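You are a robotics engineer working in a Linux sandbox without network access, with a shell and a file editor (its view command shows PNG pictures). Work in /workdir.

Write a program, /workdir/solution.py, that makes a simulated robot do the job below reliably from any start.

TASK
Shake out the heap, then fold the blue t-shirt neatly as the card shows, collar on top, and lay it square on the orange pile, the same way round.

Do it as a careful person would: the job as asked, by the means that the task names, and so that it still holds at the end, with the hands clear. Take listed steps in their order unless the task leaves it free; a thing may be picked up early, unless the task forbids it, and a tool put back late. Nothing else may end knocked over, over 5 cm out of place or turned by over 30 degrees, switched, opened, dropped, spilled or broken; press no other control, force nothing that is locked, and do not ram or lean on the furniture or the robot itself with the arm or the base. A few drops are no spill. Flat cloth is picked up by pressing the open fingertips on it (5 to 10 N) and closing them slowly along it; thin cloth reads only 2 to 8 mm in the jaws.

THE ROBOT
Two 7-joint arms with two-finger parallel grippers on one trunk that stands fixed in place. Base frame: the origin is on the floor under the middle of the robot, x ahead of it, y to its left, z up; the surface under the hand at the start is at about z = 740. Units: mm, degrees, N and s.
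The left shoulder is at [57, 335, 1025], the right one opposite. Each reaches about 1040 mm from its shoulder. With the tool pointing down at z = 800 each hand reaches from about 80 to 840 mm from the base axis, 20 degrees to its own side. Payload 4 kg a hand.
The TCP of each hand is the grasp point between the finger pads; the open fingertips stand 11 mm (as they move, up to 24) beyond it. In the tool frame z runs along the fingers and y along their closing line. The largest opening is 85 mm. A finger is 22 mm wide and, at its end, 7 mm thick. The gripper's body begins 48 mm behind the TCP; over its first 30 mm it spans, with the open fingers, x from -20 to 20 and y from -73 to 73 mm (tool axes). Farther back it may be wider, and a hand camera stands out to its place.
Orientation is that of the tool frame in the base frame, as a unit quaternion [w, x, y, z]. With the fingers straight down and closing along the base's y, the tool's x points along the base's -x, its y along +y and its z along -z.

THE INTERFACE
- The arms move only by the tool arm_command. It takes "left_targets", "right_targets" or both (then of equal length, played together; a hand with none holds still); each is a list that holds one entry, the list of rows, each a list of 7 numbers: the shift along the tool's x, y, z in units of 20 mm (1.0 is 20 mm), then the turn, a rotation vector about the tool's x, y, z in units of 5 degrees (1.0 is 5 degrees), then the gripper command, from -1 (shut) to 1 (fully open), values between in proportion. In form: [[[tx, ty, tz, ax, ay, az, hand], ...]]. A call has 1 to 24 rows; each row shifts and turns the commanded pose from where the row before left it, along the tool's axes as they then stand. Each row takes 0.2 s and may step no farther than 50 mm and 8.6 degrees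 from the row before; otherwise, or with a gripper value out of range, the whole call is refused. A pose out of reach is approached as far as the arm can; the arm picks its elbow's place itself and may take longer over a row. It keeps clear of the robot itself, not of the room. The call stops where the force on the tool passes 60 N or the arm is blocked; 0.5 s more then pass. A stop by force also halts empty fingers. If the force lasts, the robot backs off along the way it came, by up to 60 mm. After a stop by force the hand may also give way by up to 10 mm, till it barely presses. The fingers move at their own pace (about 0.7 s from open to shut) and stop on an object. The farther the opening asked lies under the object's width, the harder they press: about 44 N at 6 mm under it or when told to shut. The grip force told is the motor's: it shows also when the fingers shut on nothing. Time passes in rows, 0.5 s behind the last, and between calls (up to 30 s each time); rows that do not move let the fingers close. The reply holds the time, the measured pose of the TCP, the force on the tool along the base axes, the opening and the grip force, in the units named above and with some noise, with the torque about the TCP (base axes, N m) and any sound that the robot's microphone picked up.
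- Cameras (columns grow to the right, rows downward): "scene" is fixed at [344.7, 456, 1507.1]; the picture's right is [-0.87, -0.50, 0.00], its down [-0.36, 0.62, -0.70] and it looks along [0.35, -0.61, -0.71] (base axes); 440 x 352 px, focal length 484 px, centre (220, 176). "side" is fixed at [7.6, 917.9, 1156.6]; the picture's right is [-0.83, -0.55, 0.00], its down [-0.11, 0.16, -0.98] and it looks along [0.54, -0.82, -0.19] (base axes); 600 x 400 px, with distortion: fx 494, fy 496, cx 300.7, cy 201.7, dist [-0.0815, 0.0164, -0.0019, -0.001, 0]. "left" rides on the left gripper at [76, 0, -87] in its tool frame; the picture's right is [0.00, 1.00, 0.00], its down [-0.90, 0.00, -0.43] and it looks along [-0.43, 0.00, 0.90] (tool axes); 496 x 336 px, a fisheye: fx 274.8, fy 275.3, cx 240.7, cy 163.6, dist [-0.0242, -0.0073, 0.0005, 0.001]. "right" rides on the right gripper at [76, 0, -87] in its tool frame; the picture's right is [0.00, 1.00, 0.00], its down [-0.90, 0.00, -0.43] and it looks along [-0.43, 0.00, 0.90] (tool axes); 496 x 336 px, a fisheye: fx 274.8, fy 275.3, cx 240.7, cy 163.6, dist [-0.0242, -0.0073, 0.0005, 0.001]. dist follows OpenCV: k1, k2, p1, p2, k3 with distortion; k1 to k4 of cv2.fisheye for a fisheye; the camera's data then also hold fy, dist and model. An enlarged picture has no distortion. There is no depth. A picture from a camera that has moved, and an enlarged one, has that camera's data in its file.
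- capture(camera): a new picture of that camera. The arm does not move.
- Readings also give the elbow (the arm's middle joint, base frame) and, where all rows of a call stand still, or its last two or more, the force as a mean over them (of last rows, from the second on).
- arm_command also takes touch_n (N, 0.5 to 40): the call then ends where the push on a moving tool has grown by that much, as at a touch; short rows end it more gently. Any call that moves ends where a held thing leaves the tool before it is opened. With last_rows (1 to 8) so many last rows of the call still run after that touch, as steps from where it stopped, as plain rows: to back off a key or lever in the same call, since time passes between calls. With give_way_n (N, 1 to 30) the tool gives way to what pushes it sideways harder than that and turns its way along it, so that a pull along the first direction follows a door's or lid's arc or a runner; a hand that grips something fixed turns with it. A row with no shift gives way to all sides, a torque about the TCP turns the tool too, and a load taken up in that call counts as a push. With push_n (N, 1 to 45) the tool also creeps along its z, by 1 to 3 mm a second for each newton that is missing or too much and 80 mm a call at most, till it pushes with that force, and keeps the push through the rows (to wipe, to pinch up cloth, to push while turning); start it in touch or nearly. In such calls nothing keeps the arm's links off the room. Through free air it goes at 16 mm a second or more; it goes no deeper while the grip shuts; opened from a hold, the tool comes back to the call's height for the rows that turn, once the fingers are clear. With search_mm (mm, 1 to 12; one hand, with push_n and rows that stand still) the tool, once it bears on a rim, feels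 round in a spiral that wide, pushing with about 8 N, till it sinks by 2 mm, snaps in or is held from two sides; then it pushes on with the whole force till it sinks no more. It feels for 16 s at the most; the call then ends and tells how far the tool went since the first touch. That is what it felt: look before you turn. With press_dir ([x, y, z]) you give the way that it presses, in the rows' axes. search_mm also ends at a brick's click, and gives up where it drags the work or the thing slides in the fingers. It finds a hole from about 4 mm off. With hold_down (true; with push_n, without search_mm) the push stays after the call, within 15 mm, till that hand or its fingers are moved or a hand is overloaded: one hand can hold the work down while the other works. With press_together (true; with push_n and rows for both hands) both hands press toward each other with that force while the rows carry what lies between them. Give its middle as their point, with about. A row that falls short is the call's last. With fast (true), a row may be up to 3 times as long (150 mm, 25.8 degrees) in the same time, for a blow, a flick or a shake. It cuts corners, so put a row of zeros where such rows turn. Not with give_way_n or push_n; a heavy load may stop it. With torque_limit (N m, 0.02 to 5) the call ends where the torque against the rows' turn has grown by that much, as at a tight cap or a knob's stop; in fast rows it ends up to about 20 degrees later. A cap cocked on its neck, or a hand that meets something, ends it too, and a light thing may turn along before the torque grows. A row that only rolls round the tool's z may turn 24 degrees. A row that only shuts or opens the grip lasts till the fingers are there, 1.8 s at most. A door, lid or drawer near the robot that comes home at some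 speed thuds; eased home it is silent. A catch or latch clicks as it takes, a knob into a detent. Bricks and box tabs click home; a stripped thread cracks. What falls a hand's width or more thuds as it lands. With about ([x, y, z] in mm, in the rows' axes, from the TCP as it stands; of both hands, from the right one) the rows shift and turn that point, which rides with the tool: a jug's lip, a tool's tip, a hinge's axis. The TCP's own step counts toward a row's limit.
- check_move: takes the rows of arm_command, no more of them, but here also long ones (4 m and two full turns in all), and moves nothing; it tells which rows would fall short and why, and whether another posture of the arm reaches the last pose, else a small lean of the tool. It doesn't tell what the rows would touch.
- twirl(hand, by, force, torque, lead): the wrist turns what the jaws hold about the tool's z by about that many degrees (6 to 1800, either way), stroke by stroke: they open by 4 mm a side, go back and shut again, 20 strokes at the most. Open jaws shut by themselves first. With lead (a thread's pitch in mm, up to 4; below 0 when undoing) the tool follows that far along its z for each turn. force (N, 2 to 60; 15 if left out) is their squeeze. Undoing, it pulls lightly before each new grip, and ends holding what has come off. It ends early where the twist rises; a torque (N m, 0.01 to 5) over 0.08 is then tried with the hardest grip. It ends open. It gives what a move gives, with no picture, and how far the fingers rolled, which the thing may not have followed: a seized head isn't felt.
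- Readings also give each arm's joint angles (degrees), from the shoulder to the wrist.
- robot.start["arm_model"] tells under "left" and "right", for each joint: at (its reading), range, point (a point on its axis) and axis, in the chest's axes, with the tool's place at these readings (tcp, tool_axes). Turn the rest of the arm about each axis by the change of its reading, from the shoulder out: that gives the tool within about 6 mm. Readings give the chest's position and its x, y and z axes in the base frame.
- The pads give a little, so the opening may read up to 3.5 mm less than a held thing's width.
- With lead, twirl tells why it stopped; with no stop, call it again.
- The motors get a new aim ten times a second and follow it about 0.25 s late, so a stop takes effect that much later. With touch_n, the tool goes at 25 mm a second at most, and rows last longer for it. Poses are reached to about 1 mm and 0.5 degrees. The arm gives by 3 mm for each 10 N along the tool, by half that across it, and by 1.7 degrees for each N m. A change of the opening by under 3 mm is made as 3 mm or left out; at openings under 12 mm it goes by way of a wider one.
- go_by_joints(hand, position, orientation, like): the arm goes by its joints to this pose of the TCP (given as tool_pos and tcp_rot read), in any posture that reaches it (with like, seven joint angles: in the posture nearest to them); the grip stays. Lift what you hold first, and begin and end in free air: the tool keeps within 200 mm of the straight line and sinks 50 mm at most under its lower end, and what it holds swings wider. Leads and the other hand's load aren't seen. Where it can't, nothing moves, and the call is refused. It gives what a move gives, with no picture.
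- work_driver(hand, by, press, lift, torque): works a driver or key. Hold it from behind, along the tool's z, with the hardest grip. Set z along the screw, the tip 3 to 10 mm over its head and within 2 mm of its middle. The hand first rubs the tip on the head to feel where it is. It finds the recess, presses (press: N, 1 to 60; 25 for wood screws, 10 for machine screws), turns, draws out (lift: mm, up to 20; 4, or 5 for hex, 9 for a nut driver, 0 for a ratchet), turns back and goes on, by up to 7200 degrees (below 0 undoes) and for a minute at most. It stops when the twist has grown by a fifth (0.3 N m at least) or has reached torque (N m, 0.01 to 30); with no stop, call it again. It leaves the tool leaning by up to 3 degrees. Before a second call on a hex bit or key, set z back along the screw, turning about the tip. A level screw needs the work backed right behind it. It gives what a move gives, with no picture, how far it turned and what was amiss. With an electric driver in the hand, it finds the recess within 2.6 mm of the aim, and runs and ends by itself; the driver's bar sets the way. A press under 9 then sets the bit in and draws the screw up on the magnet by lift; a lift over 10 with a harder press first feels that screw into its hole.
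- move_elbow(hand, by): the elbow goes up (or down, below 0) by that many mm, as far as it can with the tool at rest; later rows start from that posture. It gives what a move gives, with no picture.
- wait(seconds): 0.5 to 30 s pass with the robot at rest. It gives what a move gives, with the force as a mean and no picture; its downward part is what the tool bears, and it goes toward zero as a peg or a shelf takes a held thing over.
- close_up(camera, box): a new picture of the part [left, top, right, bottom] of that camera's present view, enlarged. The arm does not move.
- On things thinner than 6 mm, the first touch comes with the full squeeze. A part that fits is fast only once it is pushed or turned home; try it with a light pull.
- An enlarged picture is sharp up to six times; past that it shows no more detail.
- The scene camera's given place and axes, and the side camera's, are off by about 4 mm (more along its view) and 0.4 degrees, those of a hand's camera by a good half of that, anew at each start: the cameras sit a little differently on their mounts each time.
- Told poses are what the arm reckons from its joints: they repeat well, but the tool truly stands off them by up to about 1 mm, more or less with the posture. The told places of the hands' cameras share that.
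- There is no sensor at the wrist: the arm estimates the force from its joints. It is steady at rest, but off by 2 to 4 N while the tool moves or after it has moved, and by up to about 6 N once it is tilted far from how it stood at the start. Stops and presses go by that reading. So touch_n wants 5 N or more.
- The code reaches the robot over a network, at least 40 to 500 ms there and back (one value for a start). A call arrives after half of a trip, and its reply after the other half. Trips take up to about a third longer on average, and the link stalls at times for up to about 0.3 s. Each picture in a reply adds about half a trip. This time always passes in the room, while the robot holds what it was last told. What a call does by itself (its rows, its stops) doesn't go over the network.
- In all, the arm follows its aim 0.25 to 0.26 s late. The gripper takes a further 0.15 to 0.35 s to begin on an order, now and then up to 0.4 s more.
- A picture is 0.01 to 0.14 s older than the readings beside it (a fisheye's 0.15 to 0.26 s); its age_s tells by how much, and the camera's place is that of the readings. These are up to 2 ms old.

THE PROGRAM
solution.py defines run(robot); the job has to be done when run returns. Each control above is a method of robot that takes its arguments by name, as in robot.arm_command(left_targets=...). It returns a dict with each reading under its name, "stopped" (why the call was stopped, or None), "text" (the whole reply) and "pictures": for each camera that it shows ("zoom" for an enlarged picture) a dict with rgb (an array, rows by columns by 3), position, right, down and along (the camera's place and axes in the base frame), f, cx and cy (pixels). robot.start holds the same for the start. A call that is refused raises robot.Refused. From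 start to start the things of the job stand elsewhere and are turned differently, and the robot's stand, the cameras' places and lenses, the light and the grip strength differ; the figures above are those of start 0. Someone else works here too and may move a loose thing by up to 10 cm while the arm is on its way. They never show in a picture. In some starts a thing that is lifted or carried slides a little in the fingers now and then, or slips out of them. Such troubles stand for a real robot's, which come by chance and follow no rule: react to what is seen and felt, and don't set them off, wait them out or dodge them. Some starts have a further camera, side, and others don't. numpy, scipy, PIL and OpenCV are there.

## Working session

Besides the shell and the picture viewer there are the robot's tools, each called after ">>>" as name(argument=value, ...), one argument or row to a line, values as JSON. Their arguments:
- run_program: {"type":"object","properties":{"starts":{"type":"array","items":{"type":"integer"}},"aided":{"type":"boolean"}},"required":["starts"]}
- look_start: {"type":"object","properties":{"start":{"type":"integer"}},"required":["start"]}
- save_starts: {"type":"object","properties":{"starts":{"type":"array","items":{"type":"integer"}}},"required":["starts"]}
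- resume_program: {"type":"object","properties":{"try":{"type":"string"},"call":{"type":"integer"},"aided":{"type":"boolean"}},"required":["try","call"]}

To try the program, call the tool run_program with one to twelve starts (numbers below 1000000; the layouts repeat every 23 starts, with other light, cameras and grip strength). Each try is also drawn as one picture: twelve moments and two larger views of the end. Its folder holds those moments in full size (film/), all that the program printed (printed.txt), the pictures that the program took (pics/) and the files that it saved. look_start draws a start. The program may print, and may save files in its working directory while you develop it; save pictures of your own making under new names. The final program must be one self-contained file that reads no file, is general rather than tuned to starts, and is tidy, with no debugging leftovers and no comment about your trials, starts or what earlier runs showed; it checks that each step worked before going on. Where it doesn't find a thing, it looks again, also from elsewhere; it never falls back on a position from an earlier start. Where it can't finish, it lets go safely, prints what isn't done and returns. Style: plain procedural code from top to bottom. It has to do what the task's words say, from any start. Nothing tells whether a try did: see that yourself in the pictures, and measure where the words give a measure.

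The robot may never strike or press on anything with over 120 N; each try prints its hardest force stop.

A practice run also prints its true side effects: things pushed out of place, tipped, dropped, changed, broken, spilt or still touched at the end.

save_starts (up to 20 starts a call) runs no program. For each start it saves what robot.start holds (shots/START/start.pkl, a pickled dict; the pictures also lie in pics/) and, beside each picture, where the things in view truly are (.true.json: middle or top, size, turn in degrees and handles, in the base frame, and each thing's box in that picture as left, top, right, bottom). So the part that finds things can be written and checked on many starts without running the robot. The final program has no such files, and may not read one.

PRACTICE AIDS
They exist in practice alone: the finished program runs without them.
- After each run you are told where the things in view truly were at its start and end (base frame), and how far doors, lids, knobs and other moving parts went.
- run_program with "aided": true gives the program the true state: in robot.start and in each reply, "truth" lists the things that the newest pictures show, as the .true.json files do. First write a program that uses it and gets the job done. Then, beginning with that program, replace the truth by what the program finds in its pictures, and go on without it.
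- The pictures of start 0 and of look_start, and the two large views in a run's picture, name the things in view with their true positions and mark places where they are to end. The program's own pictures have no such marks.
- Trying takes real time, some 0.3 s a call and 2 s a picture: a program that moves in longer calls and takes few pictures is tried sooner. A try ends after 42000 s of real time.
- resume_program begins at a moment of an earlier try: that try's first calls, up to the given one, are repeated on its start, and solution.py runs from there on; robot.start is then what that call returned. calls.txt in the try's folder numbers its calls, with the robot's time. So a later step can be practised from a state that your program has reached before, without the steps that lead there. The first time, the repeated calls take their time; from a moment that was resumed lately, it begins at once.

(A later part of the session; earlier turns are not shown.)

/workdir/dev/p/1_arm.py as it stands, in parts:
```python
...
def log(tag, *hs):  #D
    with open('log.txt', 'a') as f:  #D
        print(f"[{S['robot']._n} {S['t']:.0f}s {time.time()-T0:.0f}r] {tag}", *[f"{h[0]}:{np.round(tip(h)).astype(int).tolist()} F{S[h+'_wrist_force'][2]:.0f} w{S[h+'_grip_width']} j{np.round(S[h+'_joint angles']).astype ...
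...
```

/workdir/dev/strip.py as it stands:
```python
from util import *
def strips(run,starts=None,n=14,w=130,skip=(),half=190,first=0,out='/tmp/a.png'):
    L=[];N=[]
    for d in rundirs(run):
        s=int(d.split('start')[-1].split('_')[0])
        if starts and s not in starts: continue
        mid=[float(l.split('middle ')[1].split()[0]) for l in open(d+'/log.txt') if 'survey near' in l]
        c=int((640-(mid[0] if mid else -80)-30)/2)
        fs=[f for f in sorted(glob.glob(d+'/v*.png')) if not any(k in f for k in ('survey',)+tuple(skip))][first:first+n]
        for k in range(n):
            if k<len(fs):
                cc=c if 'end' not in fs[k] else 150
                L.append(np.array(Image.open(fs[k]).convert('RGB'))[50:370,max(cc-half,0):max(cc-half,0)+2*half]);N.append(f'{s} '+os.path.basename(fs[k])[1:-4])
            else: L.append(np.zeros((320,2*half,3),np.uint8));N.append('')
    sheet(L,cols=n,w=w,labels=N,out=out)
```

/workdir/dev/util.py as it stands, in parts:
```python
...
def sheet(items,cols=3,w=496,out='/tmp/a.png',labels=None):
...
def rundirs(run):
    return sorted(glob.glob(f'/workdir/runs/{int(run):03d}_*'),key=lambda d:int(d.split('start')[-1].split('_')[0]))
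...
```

>>> run_program(
  starts=[23,24,25,26,27,28,29,30,31,32,33,34],
  aided=true,
)

```text
start 23: the program ran to its end; ended at 279 s after 91 calls; force stops 0; side effects: none; picture: runs/020_start23/film.png
truly, at the start (base frame, mm): blue t-shirt middle [573.0, 13.0, 768.0], its own corners (two of the hem, then the upper outer ends) [[522.0, 55.0, 742.0], [513.0, -37.0, 742.0], [530.0, -74.0, 741.0], [566.0, 106.0, 741.0]], the middle of its top edge [656.0, -46.0, 742.0], 20% lying open; folded orange t-shirt middle [435.0, 391.0, 771.0], turned -94.0 degrees; folded orange t-shirt middle [445.0, 391.0, 750.0], turned -96.0 degrees
truly, at the end (base frame, mm): blue t-shirt middle [429.0, 394.0, 797.0], its own corners (two of the hem, then the upper outer ends) [[520.0, 456.0, 800.0], [508.0, 330.0, 786.0], [470.0, 406.0, 789.0], [428.0, 376.0, 801.0]], the middle of its top edge [542.0, 391.0, 783.0], 28% lying open; folded orange t-shirt middle [435.0, 391.0, 771.0], turned -94.0 degrees; folded orange t-shirt middle [445.0, 391.0, 750.0], turned -96.0 degrees

start 24: the program ran to its end; ended at 274 s after 89 calls; force stops 0; side effects: none; picture: runs/020_start24/film.png
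truly, at the start (base frame, mm): blue t-shirt middle [637.0, -36.0, 768.0], its own corners (two of the hem, then the upper outer ends) [[574.0, -19.0, 742.0], [604.0, -106.0, 742.0], [635.0, -132.0, 741.0], [591.0, 46.0, 741.0]], the middle of its top edge [737.0, -54.0, 742.0], 21% lying open; folded orange t-shirt middle [449.0, 394.0, 771.0], turned -89.0 degrees; folded orange t-shirt middle [459.0, 398.0, 750.0], turned -91.0 degrees
truly, at the end (base frame, mm): blue t-shirt middle [429.0, 374.0, 799.0], its own corners (two of the hem, then the upper outer ends) [[528.0, 426.0, 797.0], [553.0, 360.0, 808.0], [403.0, 431.0, 791.0], [435.0, 322.0, 805.0]], the middle of its top edge [490.0, 336.0, 806.0], 27% lying open; folded orange t-shirt middle [449.0, 394.0, 771.0], turned -89.0 degrees; folded orange t-shirt middle [459.0, 398.0, 750.0], turned -91.0 degrees

start 25: the program ran to its end; ended at 225 s after 67 calls; force stops 0; side effects: none; picture: runs/020_start25/film.png
truly, at the start (base frame, mm): blue t-shirt middle [607.0, -13.0, 768.0], its own corners (two of the hem, then the upper outer ends) [[548.0, 16.0, 742.0], [561.0, -75.0, 742.0], [585.0, -107.0, 741.0], [579.0, 76.0, 741.0]], the middle of its top edge [701.0, -51.0, 742.0], 21% lying open; folded orange t-shirt middle [399.0, 344.0, 771.0], turned -89.0 degrees; folded orange t-shirt middle [409.0, 348.0, 750.0], turned -91.0 degrees
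truly, at the end (base frame, mm): blue t-shirt middle [428.0, -57.0, 748.0], its own corners (two of the hem, then the upper outer ends) [[626.0, 88.0, 747.0], [606.0, -190.0, 742.0], [368.0, -275.0, 756.0], [374.0, 179.0, 747.0]], the middle of its top edge [420.0, -74.0, 760.0], 66% lying open

start 26: the program ran to its end; ended at 254 s after 74 calls; force stops 0; side effects: none; picture: runs/020_start26/film.png
truly, at the start (base frame, mm): blue t-shirt middle [616.0, -102.0, 768.0], its own corners (two of the hem, then the upper outer ends) [[551.0, -108.0, 742.0], [608.0, -179.0, 742.0], [646.0, -194.0, 741.0], [546.0, -41.0, 741.0]], the middle of its top edge [717.0, -86.0, 742.0], 20% lying open; folded orange t-shirt middle [491.0, 294.0, 771.0], turned -94.0 degrees; folded orange t-shirt middle [501.0, 293.0, 750.0], turned -97.0 degrees
truly, at the end (base frame, mm): blue t-shirt middle [508.0, -100.0, 744.0], its own corners (two of the hem, then the upper outer ends) [[733.0, -234.0, 742.0], [732.0, 57.0, 752.0], [408.0, 127.0, 752.0], [415.0, -333.0, 744.0]], the middle of its top edge [312.0, -107.0, 742.0], 94% lying open

start 27: the program ran to its end; ended at 276 s after 90 calls; force stops 0; side effects: none; picture: runs/020_start27/film.png
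truly, at the start (base frame, mm): blue t-shirt middle [633.0, -65.0, 768.0], its own corners (two of the hem, then the upper outer ends) [[573.0, -39.0, 742.0], [589.0, -129.0, 742.0], [616.0, -160.0, 741.0], [600.0, 22.0, 741.0]], the middle of its top edge [729.0, -99.0, 742.0], 20% lying open; folded orange t-shirt middle [453.0, 392.0, 771.0], turned -83.0 degrees; folded orange t-shirt middle [464.0, 401.0, 750.0], turned -86.0 degrees
truly, at the end (base frame, mm): blue t-shirt middle [444.0, 395.0, 796.0], its own corners (two of the hem, then the upper outer ends) [[520.0, 466.0, 793.0], [540.0, 350.0, 786.0], [505.0, 409.0, 798.0], [451.0, 430.0, 792.0]], the middle of its top edge [549.0, 407.0, 784.0], 28% lying open; folded orange t-shirt middle [453.0, 392.0, 771.0], turned -83.0 degrees; folded orange t-shirt middle [464.0, 401.0, 750.0], turned -86.0 degrees

start 28: the program ran to its end; ended at 244 s after 67 calls; force stops 0; side effects: none; picture: runs/020_start28/film.png
truly, at the start (base frame, mm): blue t-shirt middle [612.0, -11.0, 768.0], its own corners (two of the hem, then the upper outer ends) [[556.0, 23.0, 742.0], [560.0, -69.0, 742.0], [582.0, -103.0, 741.0], [591.0, 80.0, 741.0]], the middle of its top edge [702.0, -58.0, 742.0], 20% lying open; folded orange t-shirt middle [453.0, 393.0, 771.0], turned -103.0 degrees; folded orange t-shirt middle [463.0, 392.0, 750.0], turned -105.0 degrees
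truly, at the end (base frame, mm): blue t-shirt middle [474.0, -35.0, 748.0], its own corners (two of the hem, then the upper outer ends) [[623.0, -185.0, 749.0], [658.0, 109.0, 743.0], [429.0, 205.0, 741.0], [403.0, -231.0, 766.0]], the middle of its top edge [496.0, -39.0, 746.0], 57% lying open

start 29: the program ran to its end; ended at 267 s after 90 calls; force stops 0; side effects: none; picture: runs/020_start29/film.png
truly, at the start (base frame, mm): blue t-shirt middle [588.0, -44.0, 768.0], its own corners (two of the hem, then the upper outer ends) [[527.0, -19.0, 742.0], [545.0, -109.0, 742.0], [572.0, -139.0, 741.0], [553.0, 43.0, 741.0]], the middle of its top edge [684.0, -76.0, 742.0], 20% lying open; folded orange t-shirt middle [450.0, 394.0, 771.0], turned -89.0 degrees; folded orange t-shirt middle [460.0, 398.0, 750.0], turned -91.0 degrees
truly, at the end (base frame, mm): blue t-shirt middle [451.0, 397.0, 797.0], its own corners (two of the hem, then the upper outer ends) [[535.0, 465.0, 784.0], [527.0, 329.0, 790.0], [495.0, 410.0, 786.0], [483.0, 346.0, 810.0]], the middle of its top edge [558.0, 411.0, 783.0], 27% lying open; folded orange t-shirt middle [450.0, 394.0, 771.0], turned -89.0 degrees; folded orange t-shirt middle [460.0, 398.0, 750.0], turned -91.0 degrees

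start 30: the program ran to its end; ended at 243 s after 69 calls; force stops 0; side effects: none; picture: runs/020_start30/film.png
truly, at the start (base frame, mm): blue t-shirt middle [589.0, -161.0, 768.0], its own corners (two of the hem, then the upper outer ends) [[524.0, -150.0, 742.0], [563.0, -234.0, 742.0], [596.0, -257.0, 741.0], [535.0, -84.0, 741.0]], the middle of its top edge [690.0, -169.0, 742.0], 20% lying open; folded orange t-shirt middle [442.0, 292.0, 771.0], turned -81.0 degrees; folded orange t-shirt middle [454.0, 303.0, 750.0], turned -84.0 degrees
truly, at the end (base frame, mm): blue t-shirt middle [429.0, -130.0, 751.0], its own corners (two of the hem, then the upper outer ends) [[574.0, -264.0, 742.0], [614.0, 17.0, 742.0], [360.0, 67.0, 747.0], [357.0, -248.0, 764.0]], the middle of its top edge [418.0, -181.0, 773.0], 54% lying open

start 31: the program ran to its end; ended at 285 s after 96 calls; force stops 0; side effects: none; picture: runs/020_start31/film.png
truly, at the start (base frame, mm): blue t-shirt middle [653.0, -99.0, 768.0], its own corners (two of the hem, then the upper outer ends) [[600.0, -61.0, 742.0], [597.0, -153.0, 742.0], [616.0, -189.0, 741.0], [640.0, -7.0, 741.0]], the middle of its top edge [740.0, -153.0, 742.0], 20% lying open; folded orange t-shirt middle [421.0, 292.0, 771.0], turned -97.0 degrees; folded orange t-shirt middle [431.0, 288.0, 750.0], turned -100.0 degrees
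truly, at the end (base frame, mm): blue t-shirt middle [370.0, 238.0, 779.0], its own corners (two of the hem, then the upper outer ends) [[537.0, 321.0, 799.0], [522.0, 248.0, 802.0], [340.0, 133.0, 753.0], [337.0, 199.0, 781.0]], the middle of its top edge [278.0, 123.0, 742.0], 38% lying open; folded orange t-shirt middle [421.0, 292.0, 771.0], turned -97.0 degrees; folded orange t-shirt middle [431.0, 288.0, 750.0], turned -100.0 degrees

start 32: the program ran to its end; ended at 236 s after 82 calls; force stops 0; side effects: none; picture: runs/020_start32/film.png
truly, at the start (base frame, mm): blue t-shirt middle [598.0, -23.0, 768.0], its own corners (two of the hem, then the upper outer ends) [[547.0, 19.0, 742.0], [538.0, -73.0, 742.0], [555.0, -110.0, 741.0], [590.0, 70.0, 741.0]], the middle of its top edge [681.0, -82.0, 742.0], 21% lying open; folded orange t-shirt middle [418.0, 342.0, 771.0], turned -81.0 degrees; folded orange t-shirt middle [429.0, 353.0, 750.0], turned -84.0 degrees
truly, at the end (base frame, mm): blue t-shirt middle [421.0, 345.0, 795.0], its own corners (two of the hem, then the upper outer ends) [[506.0, 418.0, 786.0], [525.0, 282.0, 785.0], [444.0, 375.0, 795.0], [464.0, 389.0, 801.0]], the middle of its top edge [529.0, 368.0, 782.0], 28% lying open; folded orange t-shirt middle [418.0, 342.0, 771.0], turned -81.0 degrees; folded orange t-shirt middle [429.0, 353.0, 750.0], turned -84.0 degrees

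start 33: the program ran to its end; ended at 272 s after 86 calls; force stops 0; side effects: none; picture: runs/020_start33/film.png
truly, at the start (base frame, mm): blue t-shirt middle [625.0, -125.0, 768.0], its own corners (two of the hem, then the upper outer ends) [[560.0, -126.0, 742.0], [613.0, -201.0, 742.0], [650.0, -218.0, 741.0], [559.0, -59.0, 741.0]], the middle of its top edge [727.0, -115.0, 742.0], 21% lying open; folded orange t-shirt middle [435.0, 340.0, 771.0], turned -89.0 degrees; folded orange t-shirt middle [445.0, 344.0, 750.0], turned -92.0 degrees; folding card middle [874.0, 40.0, 873.0], turned -87.0 degrees
truly, at the end (base frame, mm): blue t-shirt middle [501.0, -196.0, 751.0], its own corners (two of the hem, then the upper outer ends) [[639.0, 15.0, 751.0], [458.0, -113.0, 763.0], [457.0, -415.0, 763.0], [523.0, -27.0, 741.0]], the middle of its top edge [542.0, -263.0, 742.0], 38% lying open

start 34: the program ran to its end; ended at 256 s after 74 calls; force stops 0; side effects: none; picture: runs/020_start34/film.png
truly, at the start (base frame, mm): blue t-shirt middle [617.0, -69.0, 768.0], its own corners (two of the hem, then the upper outer ends) [[559.0, -38.0, 742.0], [569.0, -130.0, 742.0], [594.0, -162.0, 741.0], [591.0, 21.0, 741.0]], the middle of its top edge [711.0, -109.0, 742.0], 20% lying open; folded orange t-shirt middle [494.0, 394.0, 771.0], turned -85.0 degrees; folded orange t-shirt middle [506.0, 401.0, 750.0], turned -88.0 degrees
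truly, at the end (base frame, mm): blue t-shirt middle [485.0, 1.0, 748.0], its own corners (two of the hem, then the upper outer ends) [[668.0, 162.0, 742.0], [657.0, -153.0, 747.0], [426.0, -244.0, 746.0], [427.0, 237.0, 747.0]], the middle of its top edge [508.0, -4.0, 746.0], 64% lying open
```

```bash
cd /workdir/dev; rm -f /tmp/a.png; python3 - <<E
from strip import *
strips(20,n=11,w=175,first=3)
E
for s in 23 24 25 26 27 28 29 30 31 32 33 34; do echo "== $s"; grep -E "measure|beyond|\] end|packet|stack|put_down|badside" ../runs/020_start$s/log.txt | sed 's/np.float64//g; s/array//g; s/\.0\b//g' | cut -c1-170; done
```

```text
== 23
[53 175s 2425r] measure hem=[672, 13] az=6 misfit=4 length=302 hem_waves=12 side_waves=74 shoulders=[285, 305] sleeves=[160, 231] face_up=False
[54 181s 2477r] beyond 40 extra 35
[60 195s 2649r] measure hem=[725, -7] az=3 misfit=4 length=415 hem_waves=11 side_waves=8 shoulders=[379, 397] sleeves=[218, 215] face_up=False
[78 245s 3263r] packet {'middle': ([419.09868544, -22.63634725]), 'az': (3.753796279370321), 'length': (213.24818538831096), 'width': (196.43042558662304)}
[80 247s 3266r] end 1
[92 278s 3724r] stack {'middle': ([438.10110722, 391.91879493]), 'az': (-1.8541883726403052), 'length': (225.92746947164102), 'width': (196.22126384081807)} print 3584
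== 24
[52 171s 2404r] measure hem=[640, -13] az=-2 misfit=3 length=253 hem_waves=8 side_waves=84 shoulders=[252, 248] sleeves=[-999, -999] face_up=False
[53 177s 2460r] beyond 50 extra 15
[58 189s 2606r] measure hem=[728, 1] az=3 misfit=3 length=422 hem_waves=6 side_waves=42 shoulders=[383, 399] sleeves=[247, 244] face_up=False
[76 239s 3211r] packet {'middle': ([406.44871724,   4.49373089]), 'az': (1.1913722301453522), 'length': (213.91211032070197), 'width': (176.169946012139)}
[78 242s 3213r] end -1
[90 274s 3666r] stack {'middle': ([445.49685173, 386.19073849]), 'az': (14.858355541956264), 'length': (222.76484732704637), 'width': (190.6770701494401)} print 1096
== 25
== 26
[68 232s 3514r] measure hem=[644, -107] az=-2 misfit=4 length=265 hem_waves=8 side_waves=82 shoulders=[265, 253] sleeves=[-999, -999] face_up=False
[69 239s 3573r] beyond 50 extra 15
== 27
[52 171s 2504r] measure hem=[694, 17] az=6 misfit=3 length=318 hem_waves=8 side_waves=50 shoulders=[297, 321] sleeves=[200, 207] face_up=False
[53 177s 2559r] beyond 40 extra 35
[59 191s 2727r] measure hem=[736, -3] az=3 misfit=3 length=434 hem_waves=6 side_waves=4 shoulders=[391, 411] sleeves=[202, 203] face_up=False
[77 241s 3366r] packet {'middle': ([418.66840622, -22.18778879]), 'az': (4.762893488597017), 'length': (212.8008823765387), 'width': (194.82757216458634)}
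[79 244s 3368r] end 1
[91 276s 3806r] stack {'middle': ([450.75492932, 395.98899102]), 'az': (7.813952537881711), 'length': (225.31010442551138), 'width': (197.27714414433711)} print 3812
== 28
== 29
[52 166s 2329r] measure hem=[630, -15] az=-2 misfit=6 length=256 hem_waves=12 side_waves=84 shoulders=[248, 253] sleeves=[-999, -999] face_up=True
[53 172s 2383r] beyond 50 extra 15
[59 184s 2558r] measure hem=[734, -1] az=3 misfit=5 length=417 hem_waves=7 side_waves=42 shoulders=[385, 393] sleeves=[245, 244] face_up=False
[77 233s 3163r] packet {'middle': ([431.45453107,  -5.75109631]), 'az': (-0.5246485413969263), 'length': (199.8658458382123), 'width': (183.06487545279924)}
[79 235s 3165r] end 1
[91 267s 3660r] stack {'middle': ([458.88578984, 403.67913878]), 'az': (5.153835101057232), 'length': (222.0640341811656), 'width': (183.24933200649033)} print 3912
== 30
== 31
[53 168s 2496r] measure hem=[671, -93] az=8 misfit=4 length=305 hem_waves=12 side_waves=76 shoulders=[279, 307] sleeves=[133, 225] face_up=False
[54 174s 2548r] put_down l:[651,45,742] F3 w0.4 j[21,64,-14,54,14,63,-41] r:[665,-230,742] F7 w2.4 j[2,58,-15,68,16,56,-12]
[58 180s 2612r] measure hem=[676, -91] az=9 misfit=4 length=310 hem_waves=12 side_waves=76 shoulders=[281, 312] sleeves=[136, 225] face_up=False
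[59 186s 2664r] beyond 50 extra 15
[65 202s 2868r] measure hem=[727, -107] az=5 misfit=4 length=425 hem_waves=12 side_waves=8 shoulders=[384, 403] sleeves=[222, 204] face_up=False
[83 250s 3503r] packet {'middle': ([ 409.82561936, -118.51782758]), 'az': (5.83715213133722), 'length': (211.56398301677268), 'width': (181.4058370559543)}
[85 253s 3507r] end -1
[97 284s 3866r] stack {'middle': ([410.80557266, 260.32279081]), 'az': (29.27267644894472), 'length': (324.20913931351674), 'width': (171.7434485039845)} print 0
== 32
[44 136s 1778r] measure hem=[639, -129] az=2 misfit=4 length=316 hem_waves=25 side_waves=48 shoulders=[309, 319] sleeves=[245, 232] face_up=False
[45 141s 1830r] beyond 80 extra 0
[51 154s 2013r] measure hem=[729, -49] az=3 misfit=3 length=438 hem_waves=4 side_waves=6 shoulders=[409, 407] sleeves=[206, 238] face_up=False
[69 202s 2610r] packet {'middle': ([404.0434981 , -53.69058111]), 'az': (2.9987495786729594), 'length': (211.73953284584553), 'width': (181.53686709442957)}
[71 204s 2613r] end 1
[83 236s 3147r] stack {'middle': ([432.02827415, 347.82662826]), 'az': (8.253070110140891), 'length': (217.78818847610046), 'width': (192.05158319404939)} print 3792
== 33
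[53 173s 2471r] STOP stopped in row 18 (left hand): the held thing left the tool; the commanded pose is now the measured one l:[420,136,745] F4 w25.2 j[15,40,-18,113,22,3
[53 173s 2471r] put_down l:[420,136,745] F4 w25.2 j[15,40,-18,113,22,30,13] r:[739,-42,747] F1 w25.9 j[19,60,-14,67,31,35,-37]
[58 186s 2583r] STOP stopped in row 18 (left hand): the held thing left the tool; the commanded pose is now the measured one l:[421,131,745] F4 w25.9 j[18,40,-15,112,17,3
[58 186s 2583r] put_down l:[421,131,745] F4 w25.9 j[18,40,-15,112,17,30,15] r:[735,-40,747] F-0 w28.1 j[20,61,-13,64,28,38,-35]
[63 199s 2722r] STOP stopped in row 19 (left hand): the held thing left the tool; the commanded pose is now the measured one l:[426,130,746] F5 w15.1 j[20,39,-12,112,14,3
[63 199s 2722r] put_down l:[426,130,746] F5 w15.1 j[20,39,-12,112,14,30,18] r:[726,-40,747] F3 w13.7 j[19,62,-15,60,24,45,-27]
== 34
[44 149s 2155r] measure hem=[657, -90] az=-1 misfit=4 length=317 hem_waves=8 side_waves=54 shoulders=[315, 316] sleeves=[242, 225] face_up=False
[45 155s 2211r] beyond 50 extra 15
[51 170s 2399r] measure hem=[732, -3] az=4 misfit=5 length=437 hem_waves=10 side_waves=18 shoulders=[405, 410] sleeves=[184, 238] face_up=False
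```

View /tmp/a.png

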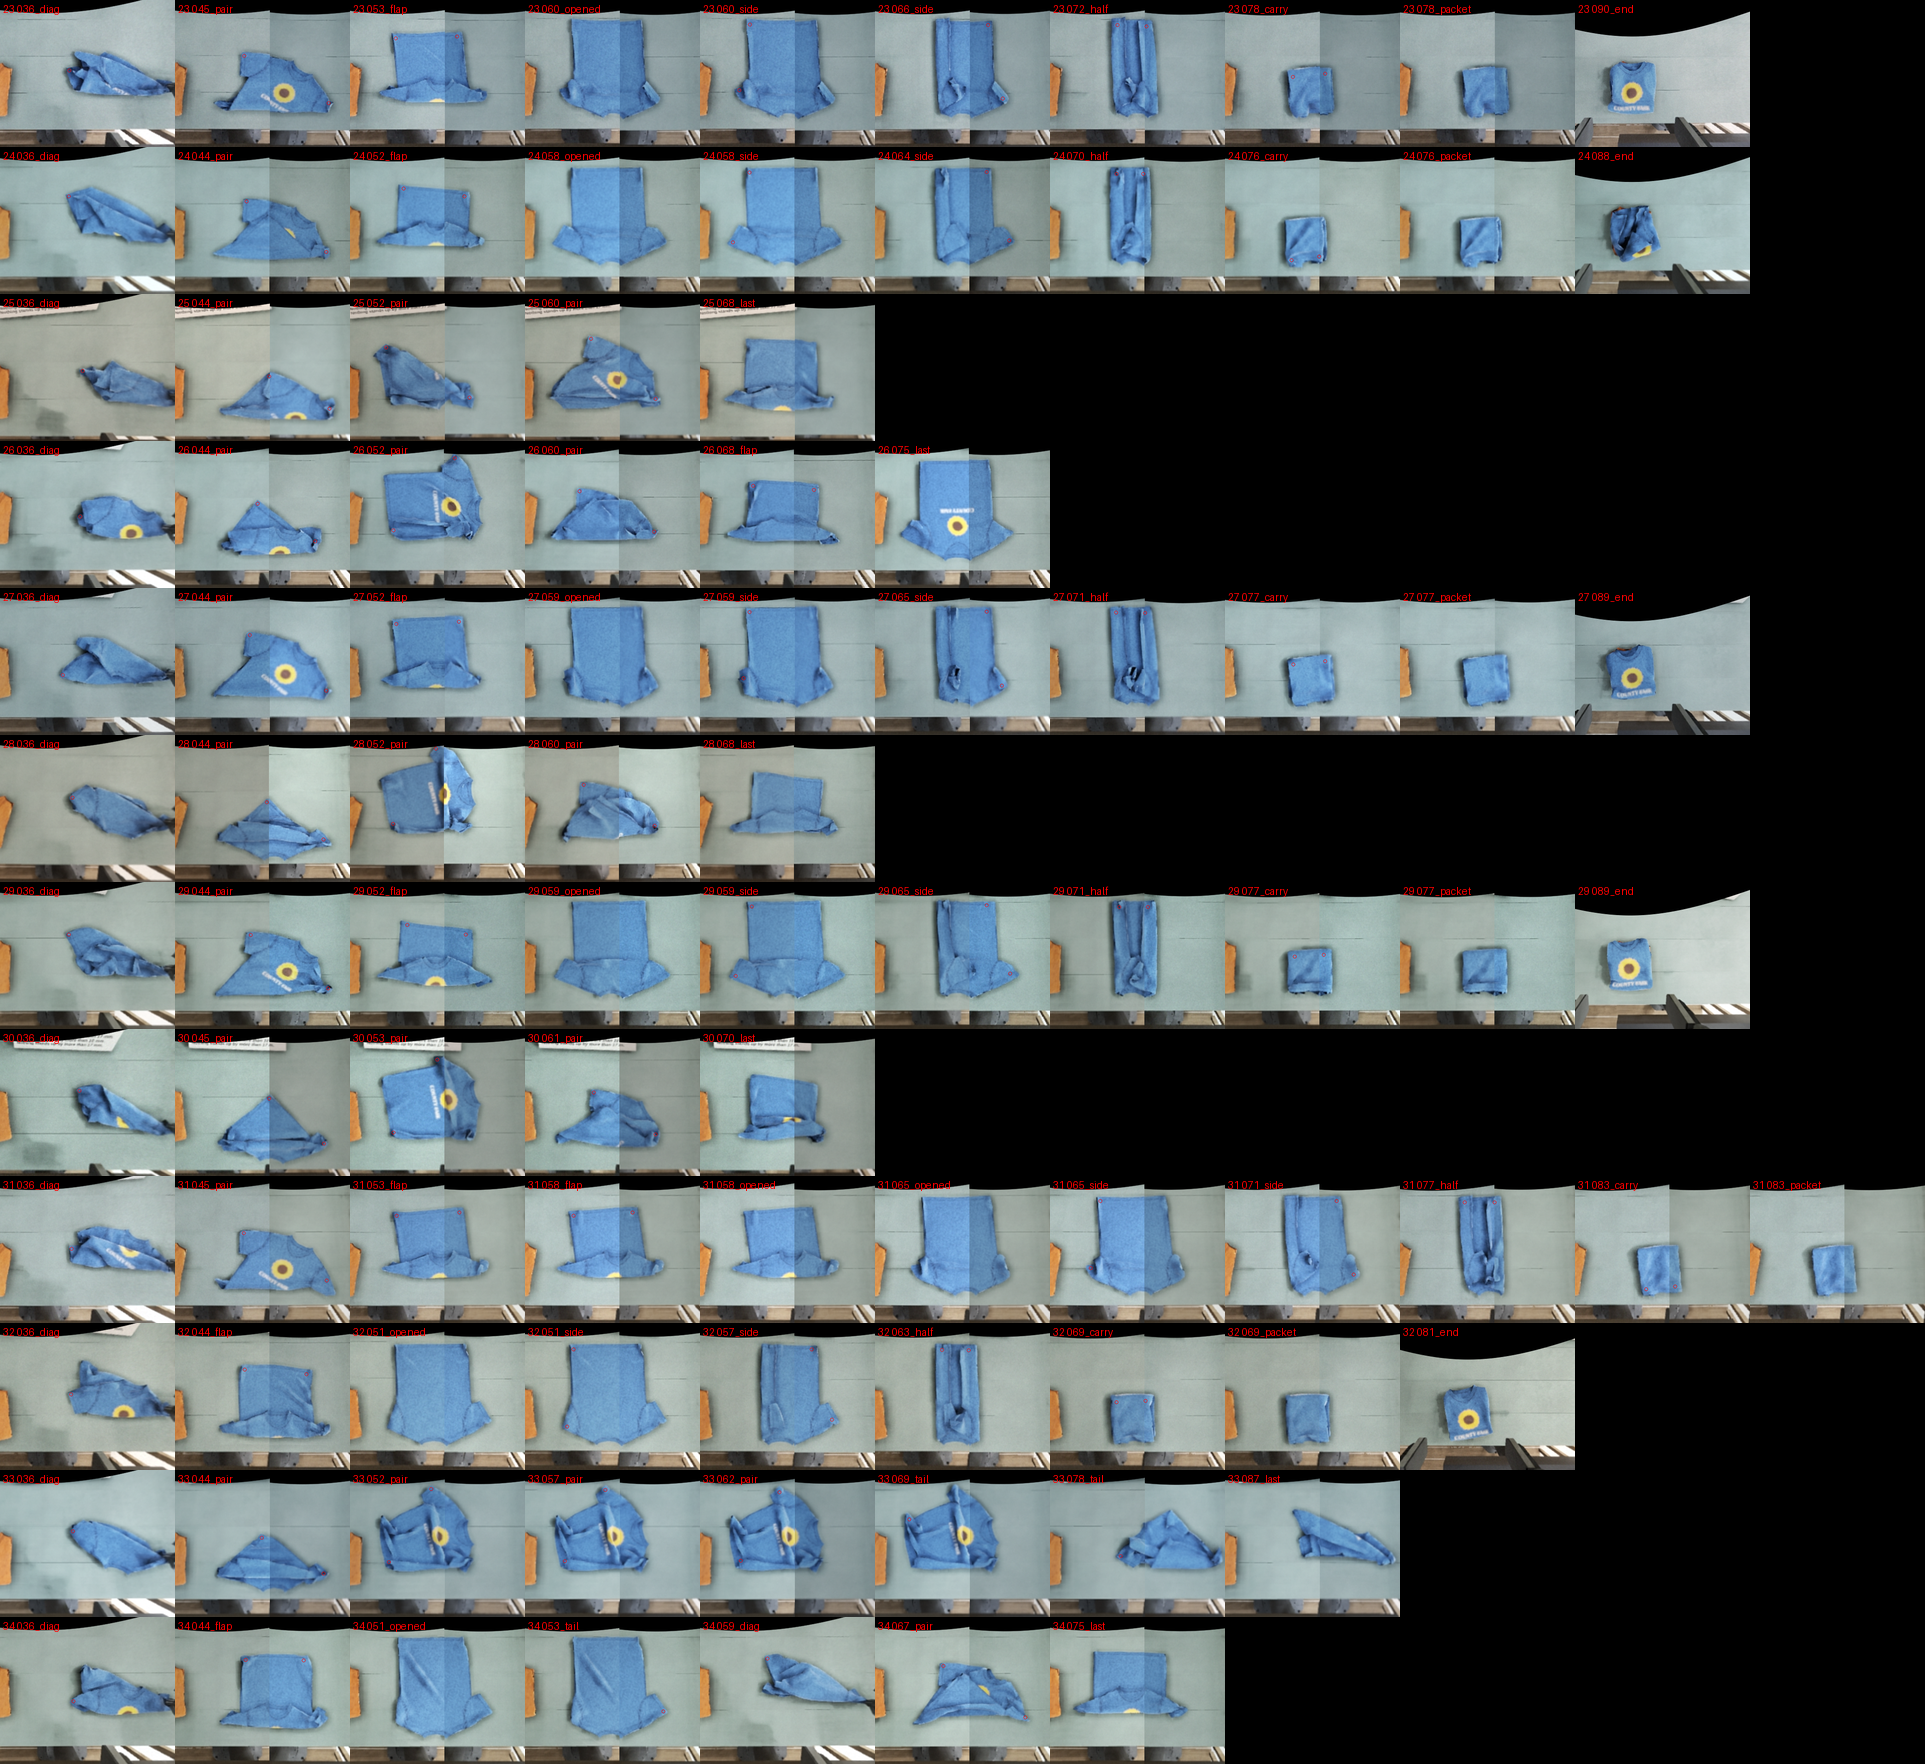

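```bash
cd /workdir/dev; rm -f /tmp/a.png; ls ../runs/020_start23/pics | tail -8; ls ../runs/020_start23/film; python3 - <<E
from util import *
L=[]
for s in (23,27,29,32):
    L+=[sorted(glob.glob(f'../runs/020_start{s}/pics/*zoom*.png'))[-1]]
for s in (23,27,29,32):
    L+=[sorted(glob.glob(f'../runs/020_start{s}/pics/*scene*.png'))[-1]]
sheet(L,cols=4,w=470)
E
for s in 23 27 29 32; do tail -8 ../runs/020_start$s/log.txt | cut -c1-200 | grep -E "pinch|truth|pile"; done
```

```text
107_scene.json
107_scene.png
114_left.json
114_left.png
115_left.json
115_left.png
116_zoom.json
116_zoom.png
00_0s.png
01_19s.png
02_42s.png
03_58s.png
04_88s.png
05_110s.png
06_145s.png
07_169s.png
08_202s.png
09_233s.png
10_261s.png
11_279s.png
[80 247s 3266r] pile {'middle': array([437.3602375 , 392.06384997]), 'az': np.float64(-3.4588017956726276), 'length': np.float64(217.95454407807847), 'width': np.float64(176.70501938381827)} [119. 130
[82 255s 3356r] pinch l:[489,52,748] F10 w6.5 j[13,48,-18,93,1,40,-100] r:[504,-83,750] F11 w7.2 j[-19,61,-54,101,38,33,43]
[90 278s 3722r] truth [[520,456,800],[508,330,786],[470,406,789],[428,376,801],[542,391,783]] 0.28 top824.0
[79 244s 3368r] pile {'middle': array([453.28547529, 395.97392091]), 'az': np.float64(6.871581304018605), 'length': np.float64(218.43482058713278), 'width': np.float64(176.85867817688995)} [120. 134. 
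[81 252s 3475r] pinch l:[491,49,749] F11 w6.7 j[12,49,-20,93,2,40,-102] r:[502,-81,751] F13 w7.7 j[-20,62,-56,101,41,35,42]
[89 276s 3805r] truth [[520,466,793],[540,350,786],[505,409,798],[451,430,792],[549,407,784]] 0.28 top818.0
[79 235s 3165r] pile {'middle': array([453.61155803, 403.17922964]), 'az': np.float64(1.9903373100615909), 'length': np.float64(215.78728877079698), 'width': np.float64(175.17225996757318)} [117. 131.
[81 244s 3279r] pinch l:[498,56,748] F12 w6.8 j[8,51,-26,90,9,43,-102] r:[507,-65,751] F11 w6.8 j[-21,68,-65,102,58,39,21]
[89 267s 3659r] truth [[535,465,784],[527,329,790],[495,410,786],[483,346,810],[558,411,783]] 0.27 top821.0
[71 204s 2613r] pile {'middle': array([423.5045697 , 348.25702226]), 'az': np.float64(8.819424494956905), 'length': np.float64(217.50510371277494), 'width': np.float64(177.3750710119255)} [122. 133. 1
[73 212s 2710r] pinch l:[479,13,749] F11 w5.9 j[20,49,-15,91,-3,41,-101] r:[487,-110,751] F12 w6.5 j[-11,49,-32,107,-4,25,80]
[81 236s 3146r] truth [[506,418,786],[525,282,785],[444,375,795],[464,389,801],[529,368,782]] 0.28 top816.0
```

View /tmp/a.png

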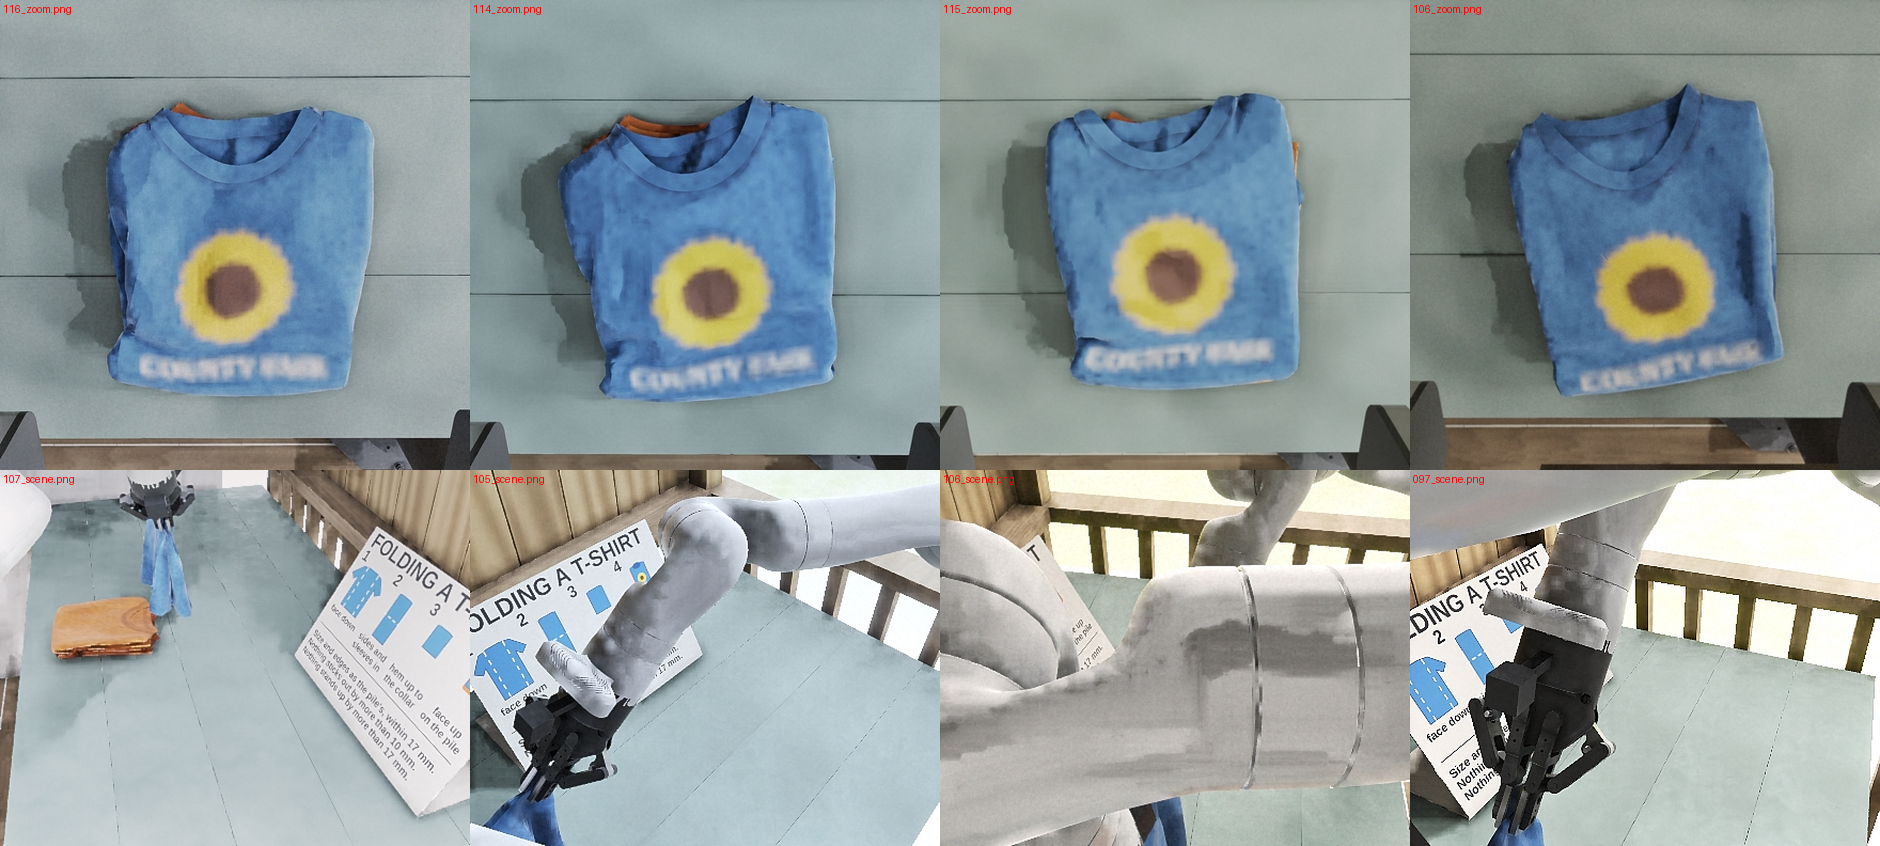

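View /workdir/runs/020_start29/film.png

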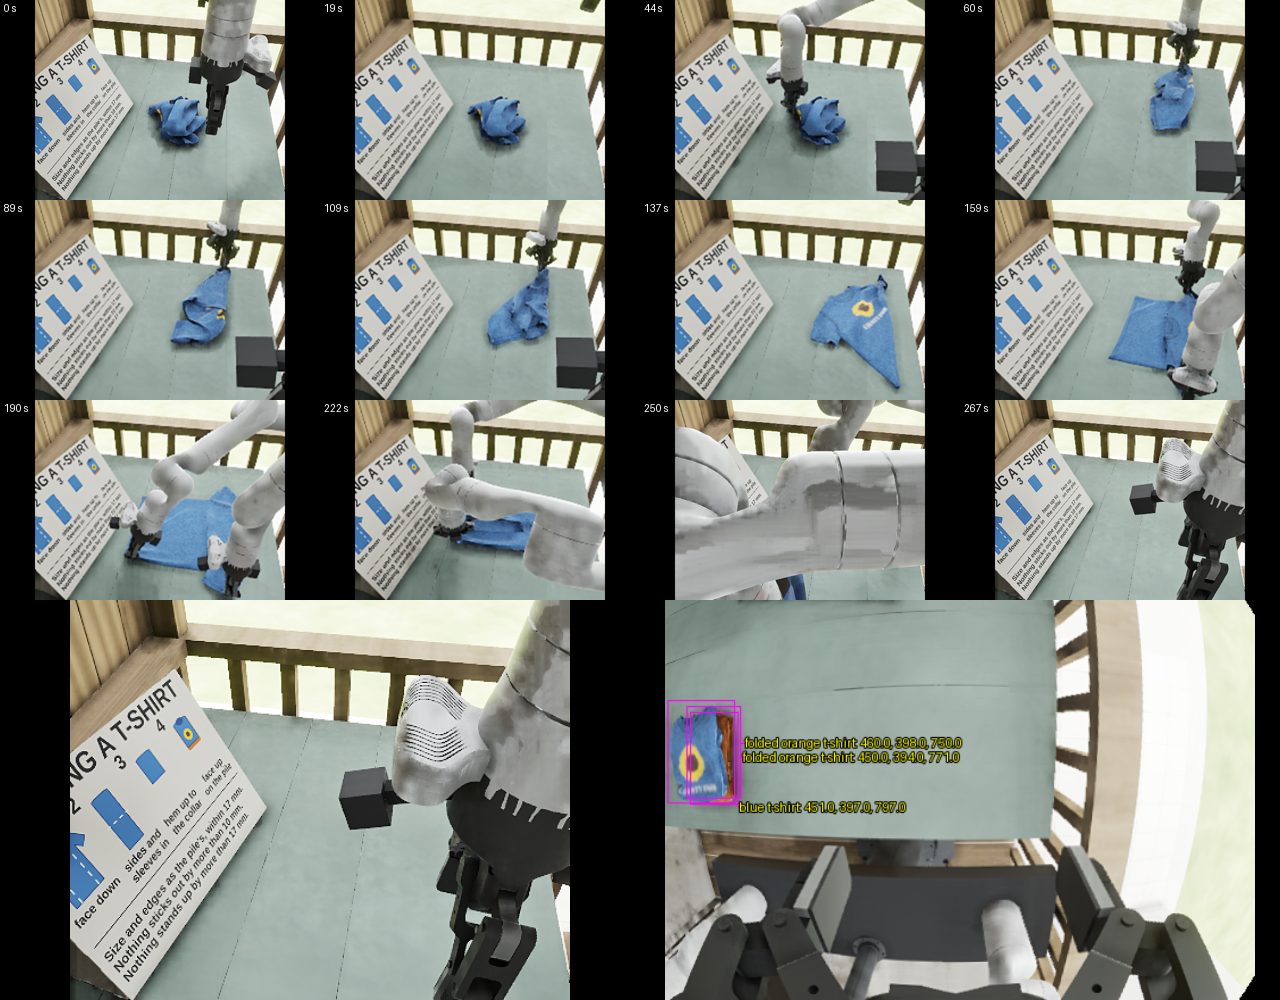

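```bash
cd /workdir/dev; rm -f /tmp/a.png; cat > tv.py <<'E'
from util import *
import re,ast
def truths(d):
    T={}
    for l in open(d+'/log.txt'):
        m=re.match(r'\[(\d+) .*truth (\[\[.*\]\]) (\S+) top(\S+)',l)
        if m: T[int(m[1])]=(np.array(ast.literal_eval(m[2])),float(m[4]))
    return T
def tv(f,half=190,r=(60,350),cy=None):
    d=os.path.dirname(f); n=int(os.path.basename(f)[1:4]); im=np.array(Image.open(f).convert('RGB')); T=truths(d); top=''
    if n in T:
        for k,p in enumerate(T[n][0]): cv2.putText(im,'01234'[k],(int((640-p[1])/2)-4,int((920-p[0])/2)+4),0,.45,(255,255,255),1)
        top=int(T[n][1])
    m=np.array(Image.open(f'{d}/m{n:03d}.png'))>0
    c=int(np.argwhere(m)[:,1].mean()) if m.any() else 350; c=min(max(c,half),700-half)
    return im[r[0]:r[1],c-half:c+half],f"{d.split('start')[-1]} {os.path.basename(f)[1:-4]} {top}"
def tvs(run,starts,pats,cols,w=300,**k):
    L=[];N=[]
    for d in rundirs(run):
        if starts and int(d.split('start')[-1].split('_')[0]) not in starts: continue
        fs=sorted(f for p in pats for f in glob.glob(f'{d}/v*_{p}.png'))[:cols]
        for f in fs: a,b=tv(f,**k);L.append(a);N.append(b)
        for _ in range(cols-len(fs)): L.append(np.zeros((10,380,3),np.uint8));N.append('')
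    sheet(L,cols=cols,w=w,labels=N)
E
python3 - <<E
from tv import *
tvs(20,[25,26,28,30,33,32,34],['tail','diag','pair','flap'],6,w=310)
E
for s in 25 26 28 30 33 32 34 23 24; do echo $s; grep -m1 stretched\ l ../runs/020_start$s/log.txt | sed 's/j\[[^]]*\]//g'; done
```

```text
25
[39 132s 2005r] stretched l:[722,129,1151] F3 w3.6  r:[724,-357,1150] F0 w4.8 
26
[39 135s 1912r] stretched l:[734,47,1150] F1 w6.9  r:[736,-355,1149] F-1 w4.1 
28
[39 140s 2089r] stretched l:[734,164,1150] F0 w4.8  r:[736,-297,1150] F0 w4.3 
30
[40 140s 2035r] stretched l:[716,59,1148] F-1 w3.6  r:[716,-388,1149] F1 w3.2 
33
[39 127s 1730r] stretched l:[734,122,1149] F-0 w5.9  r:[736,-331,1150] F-1 w3.6 
32
[39 123s 1611r] stretched l:[735,125,1150] F0 w3.6  r:[736,-344,1150] F1 w4.0 
34
[39 136s 1981r] stretched l:[734,157,1149] F-0 w4.1  r:[735,-281,1151] F1 w3.7 
23
[40 137s 1871r] stretched l:[734,187,1151] F-0 w3.2  r:[735,-315,1150] F-1 w2.8 
24
[39 137s 1851r] stretched l:[735,196,1150] F1 w3.5  r:[735,-315,1150] F1 w3.5 
```

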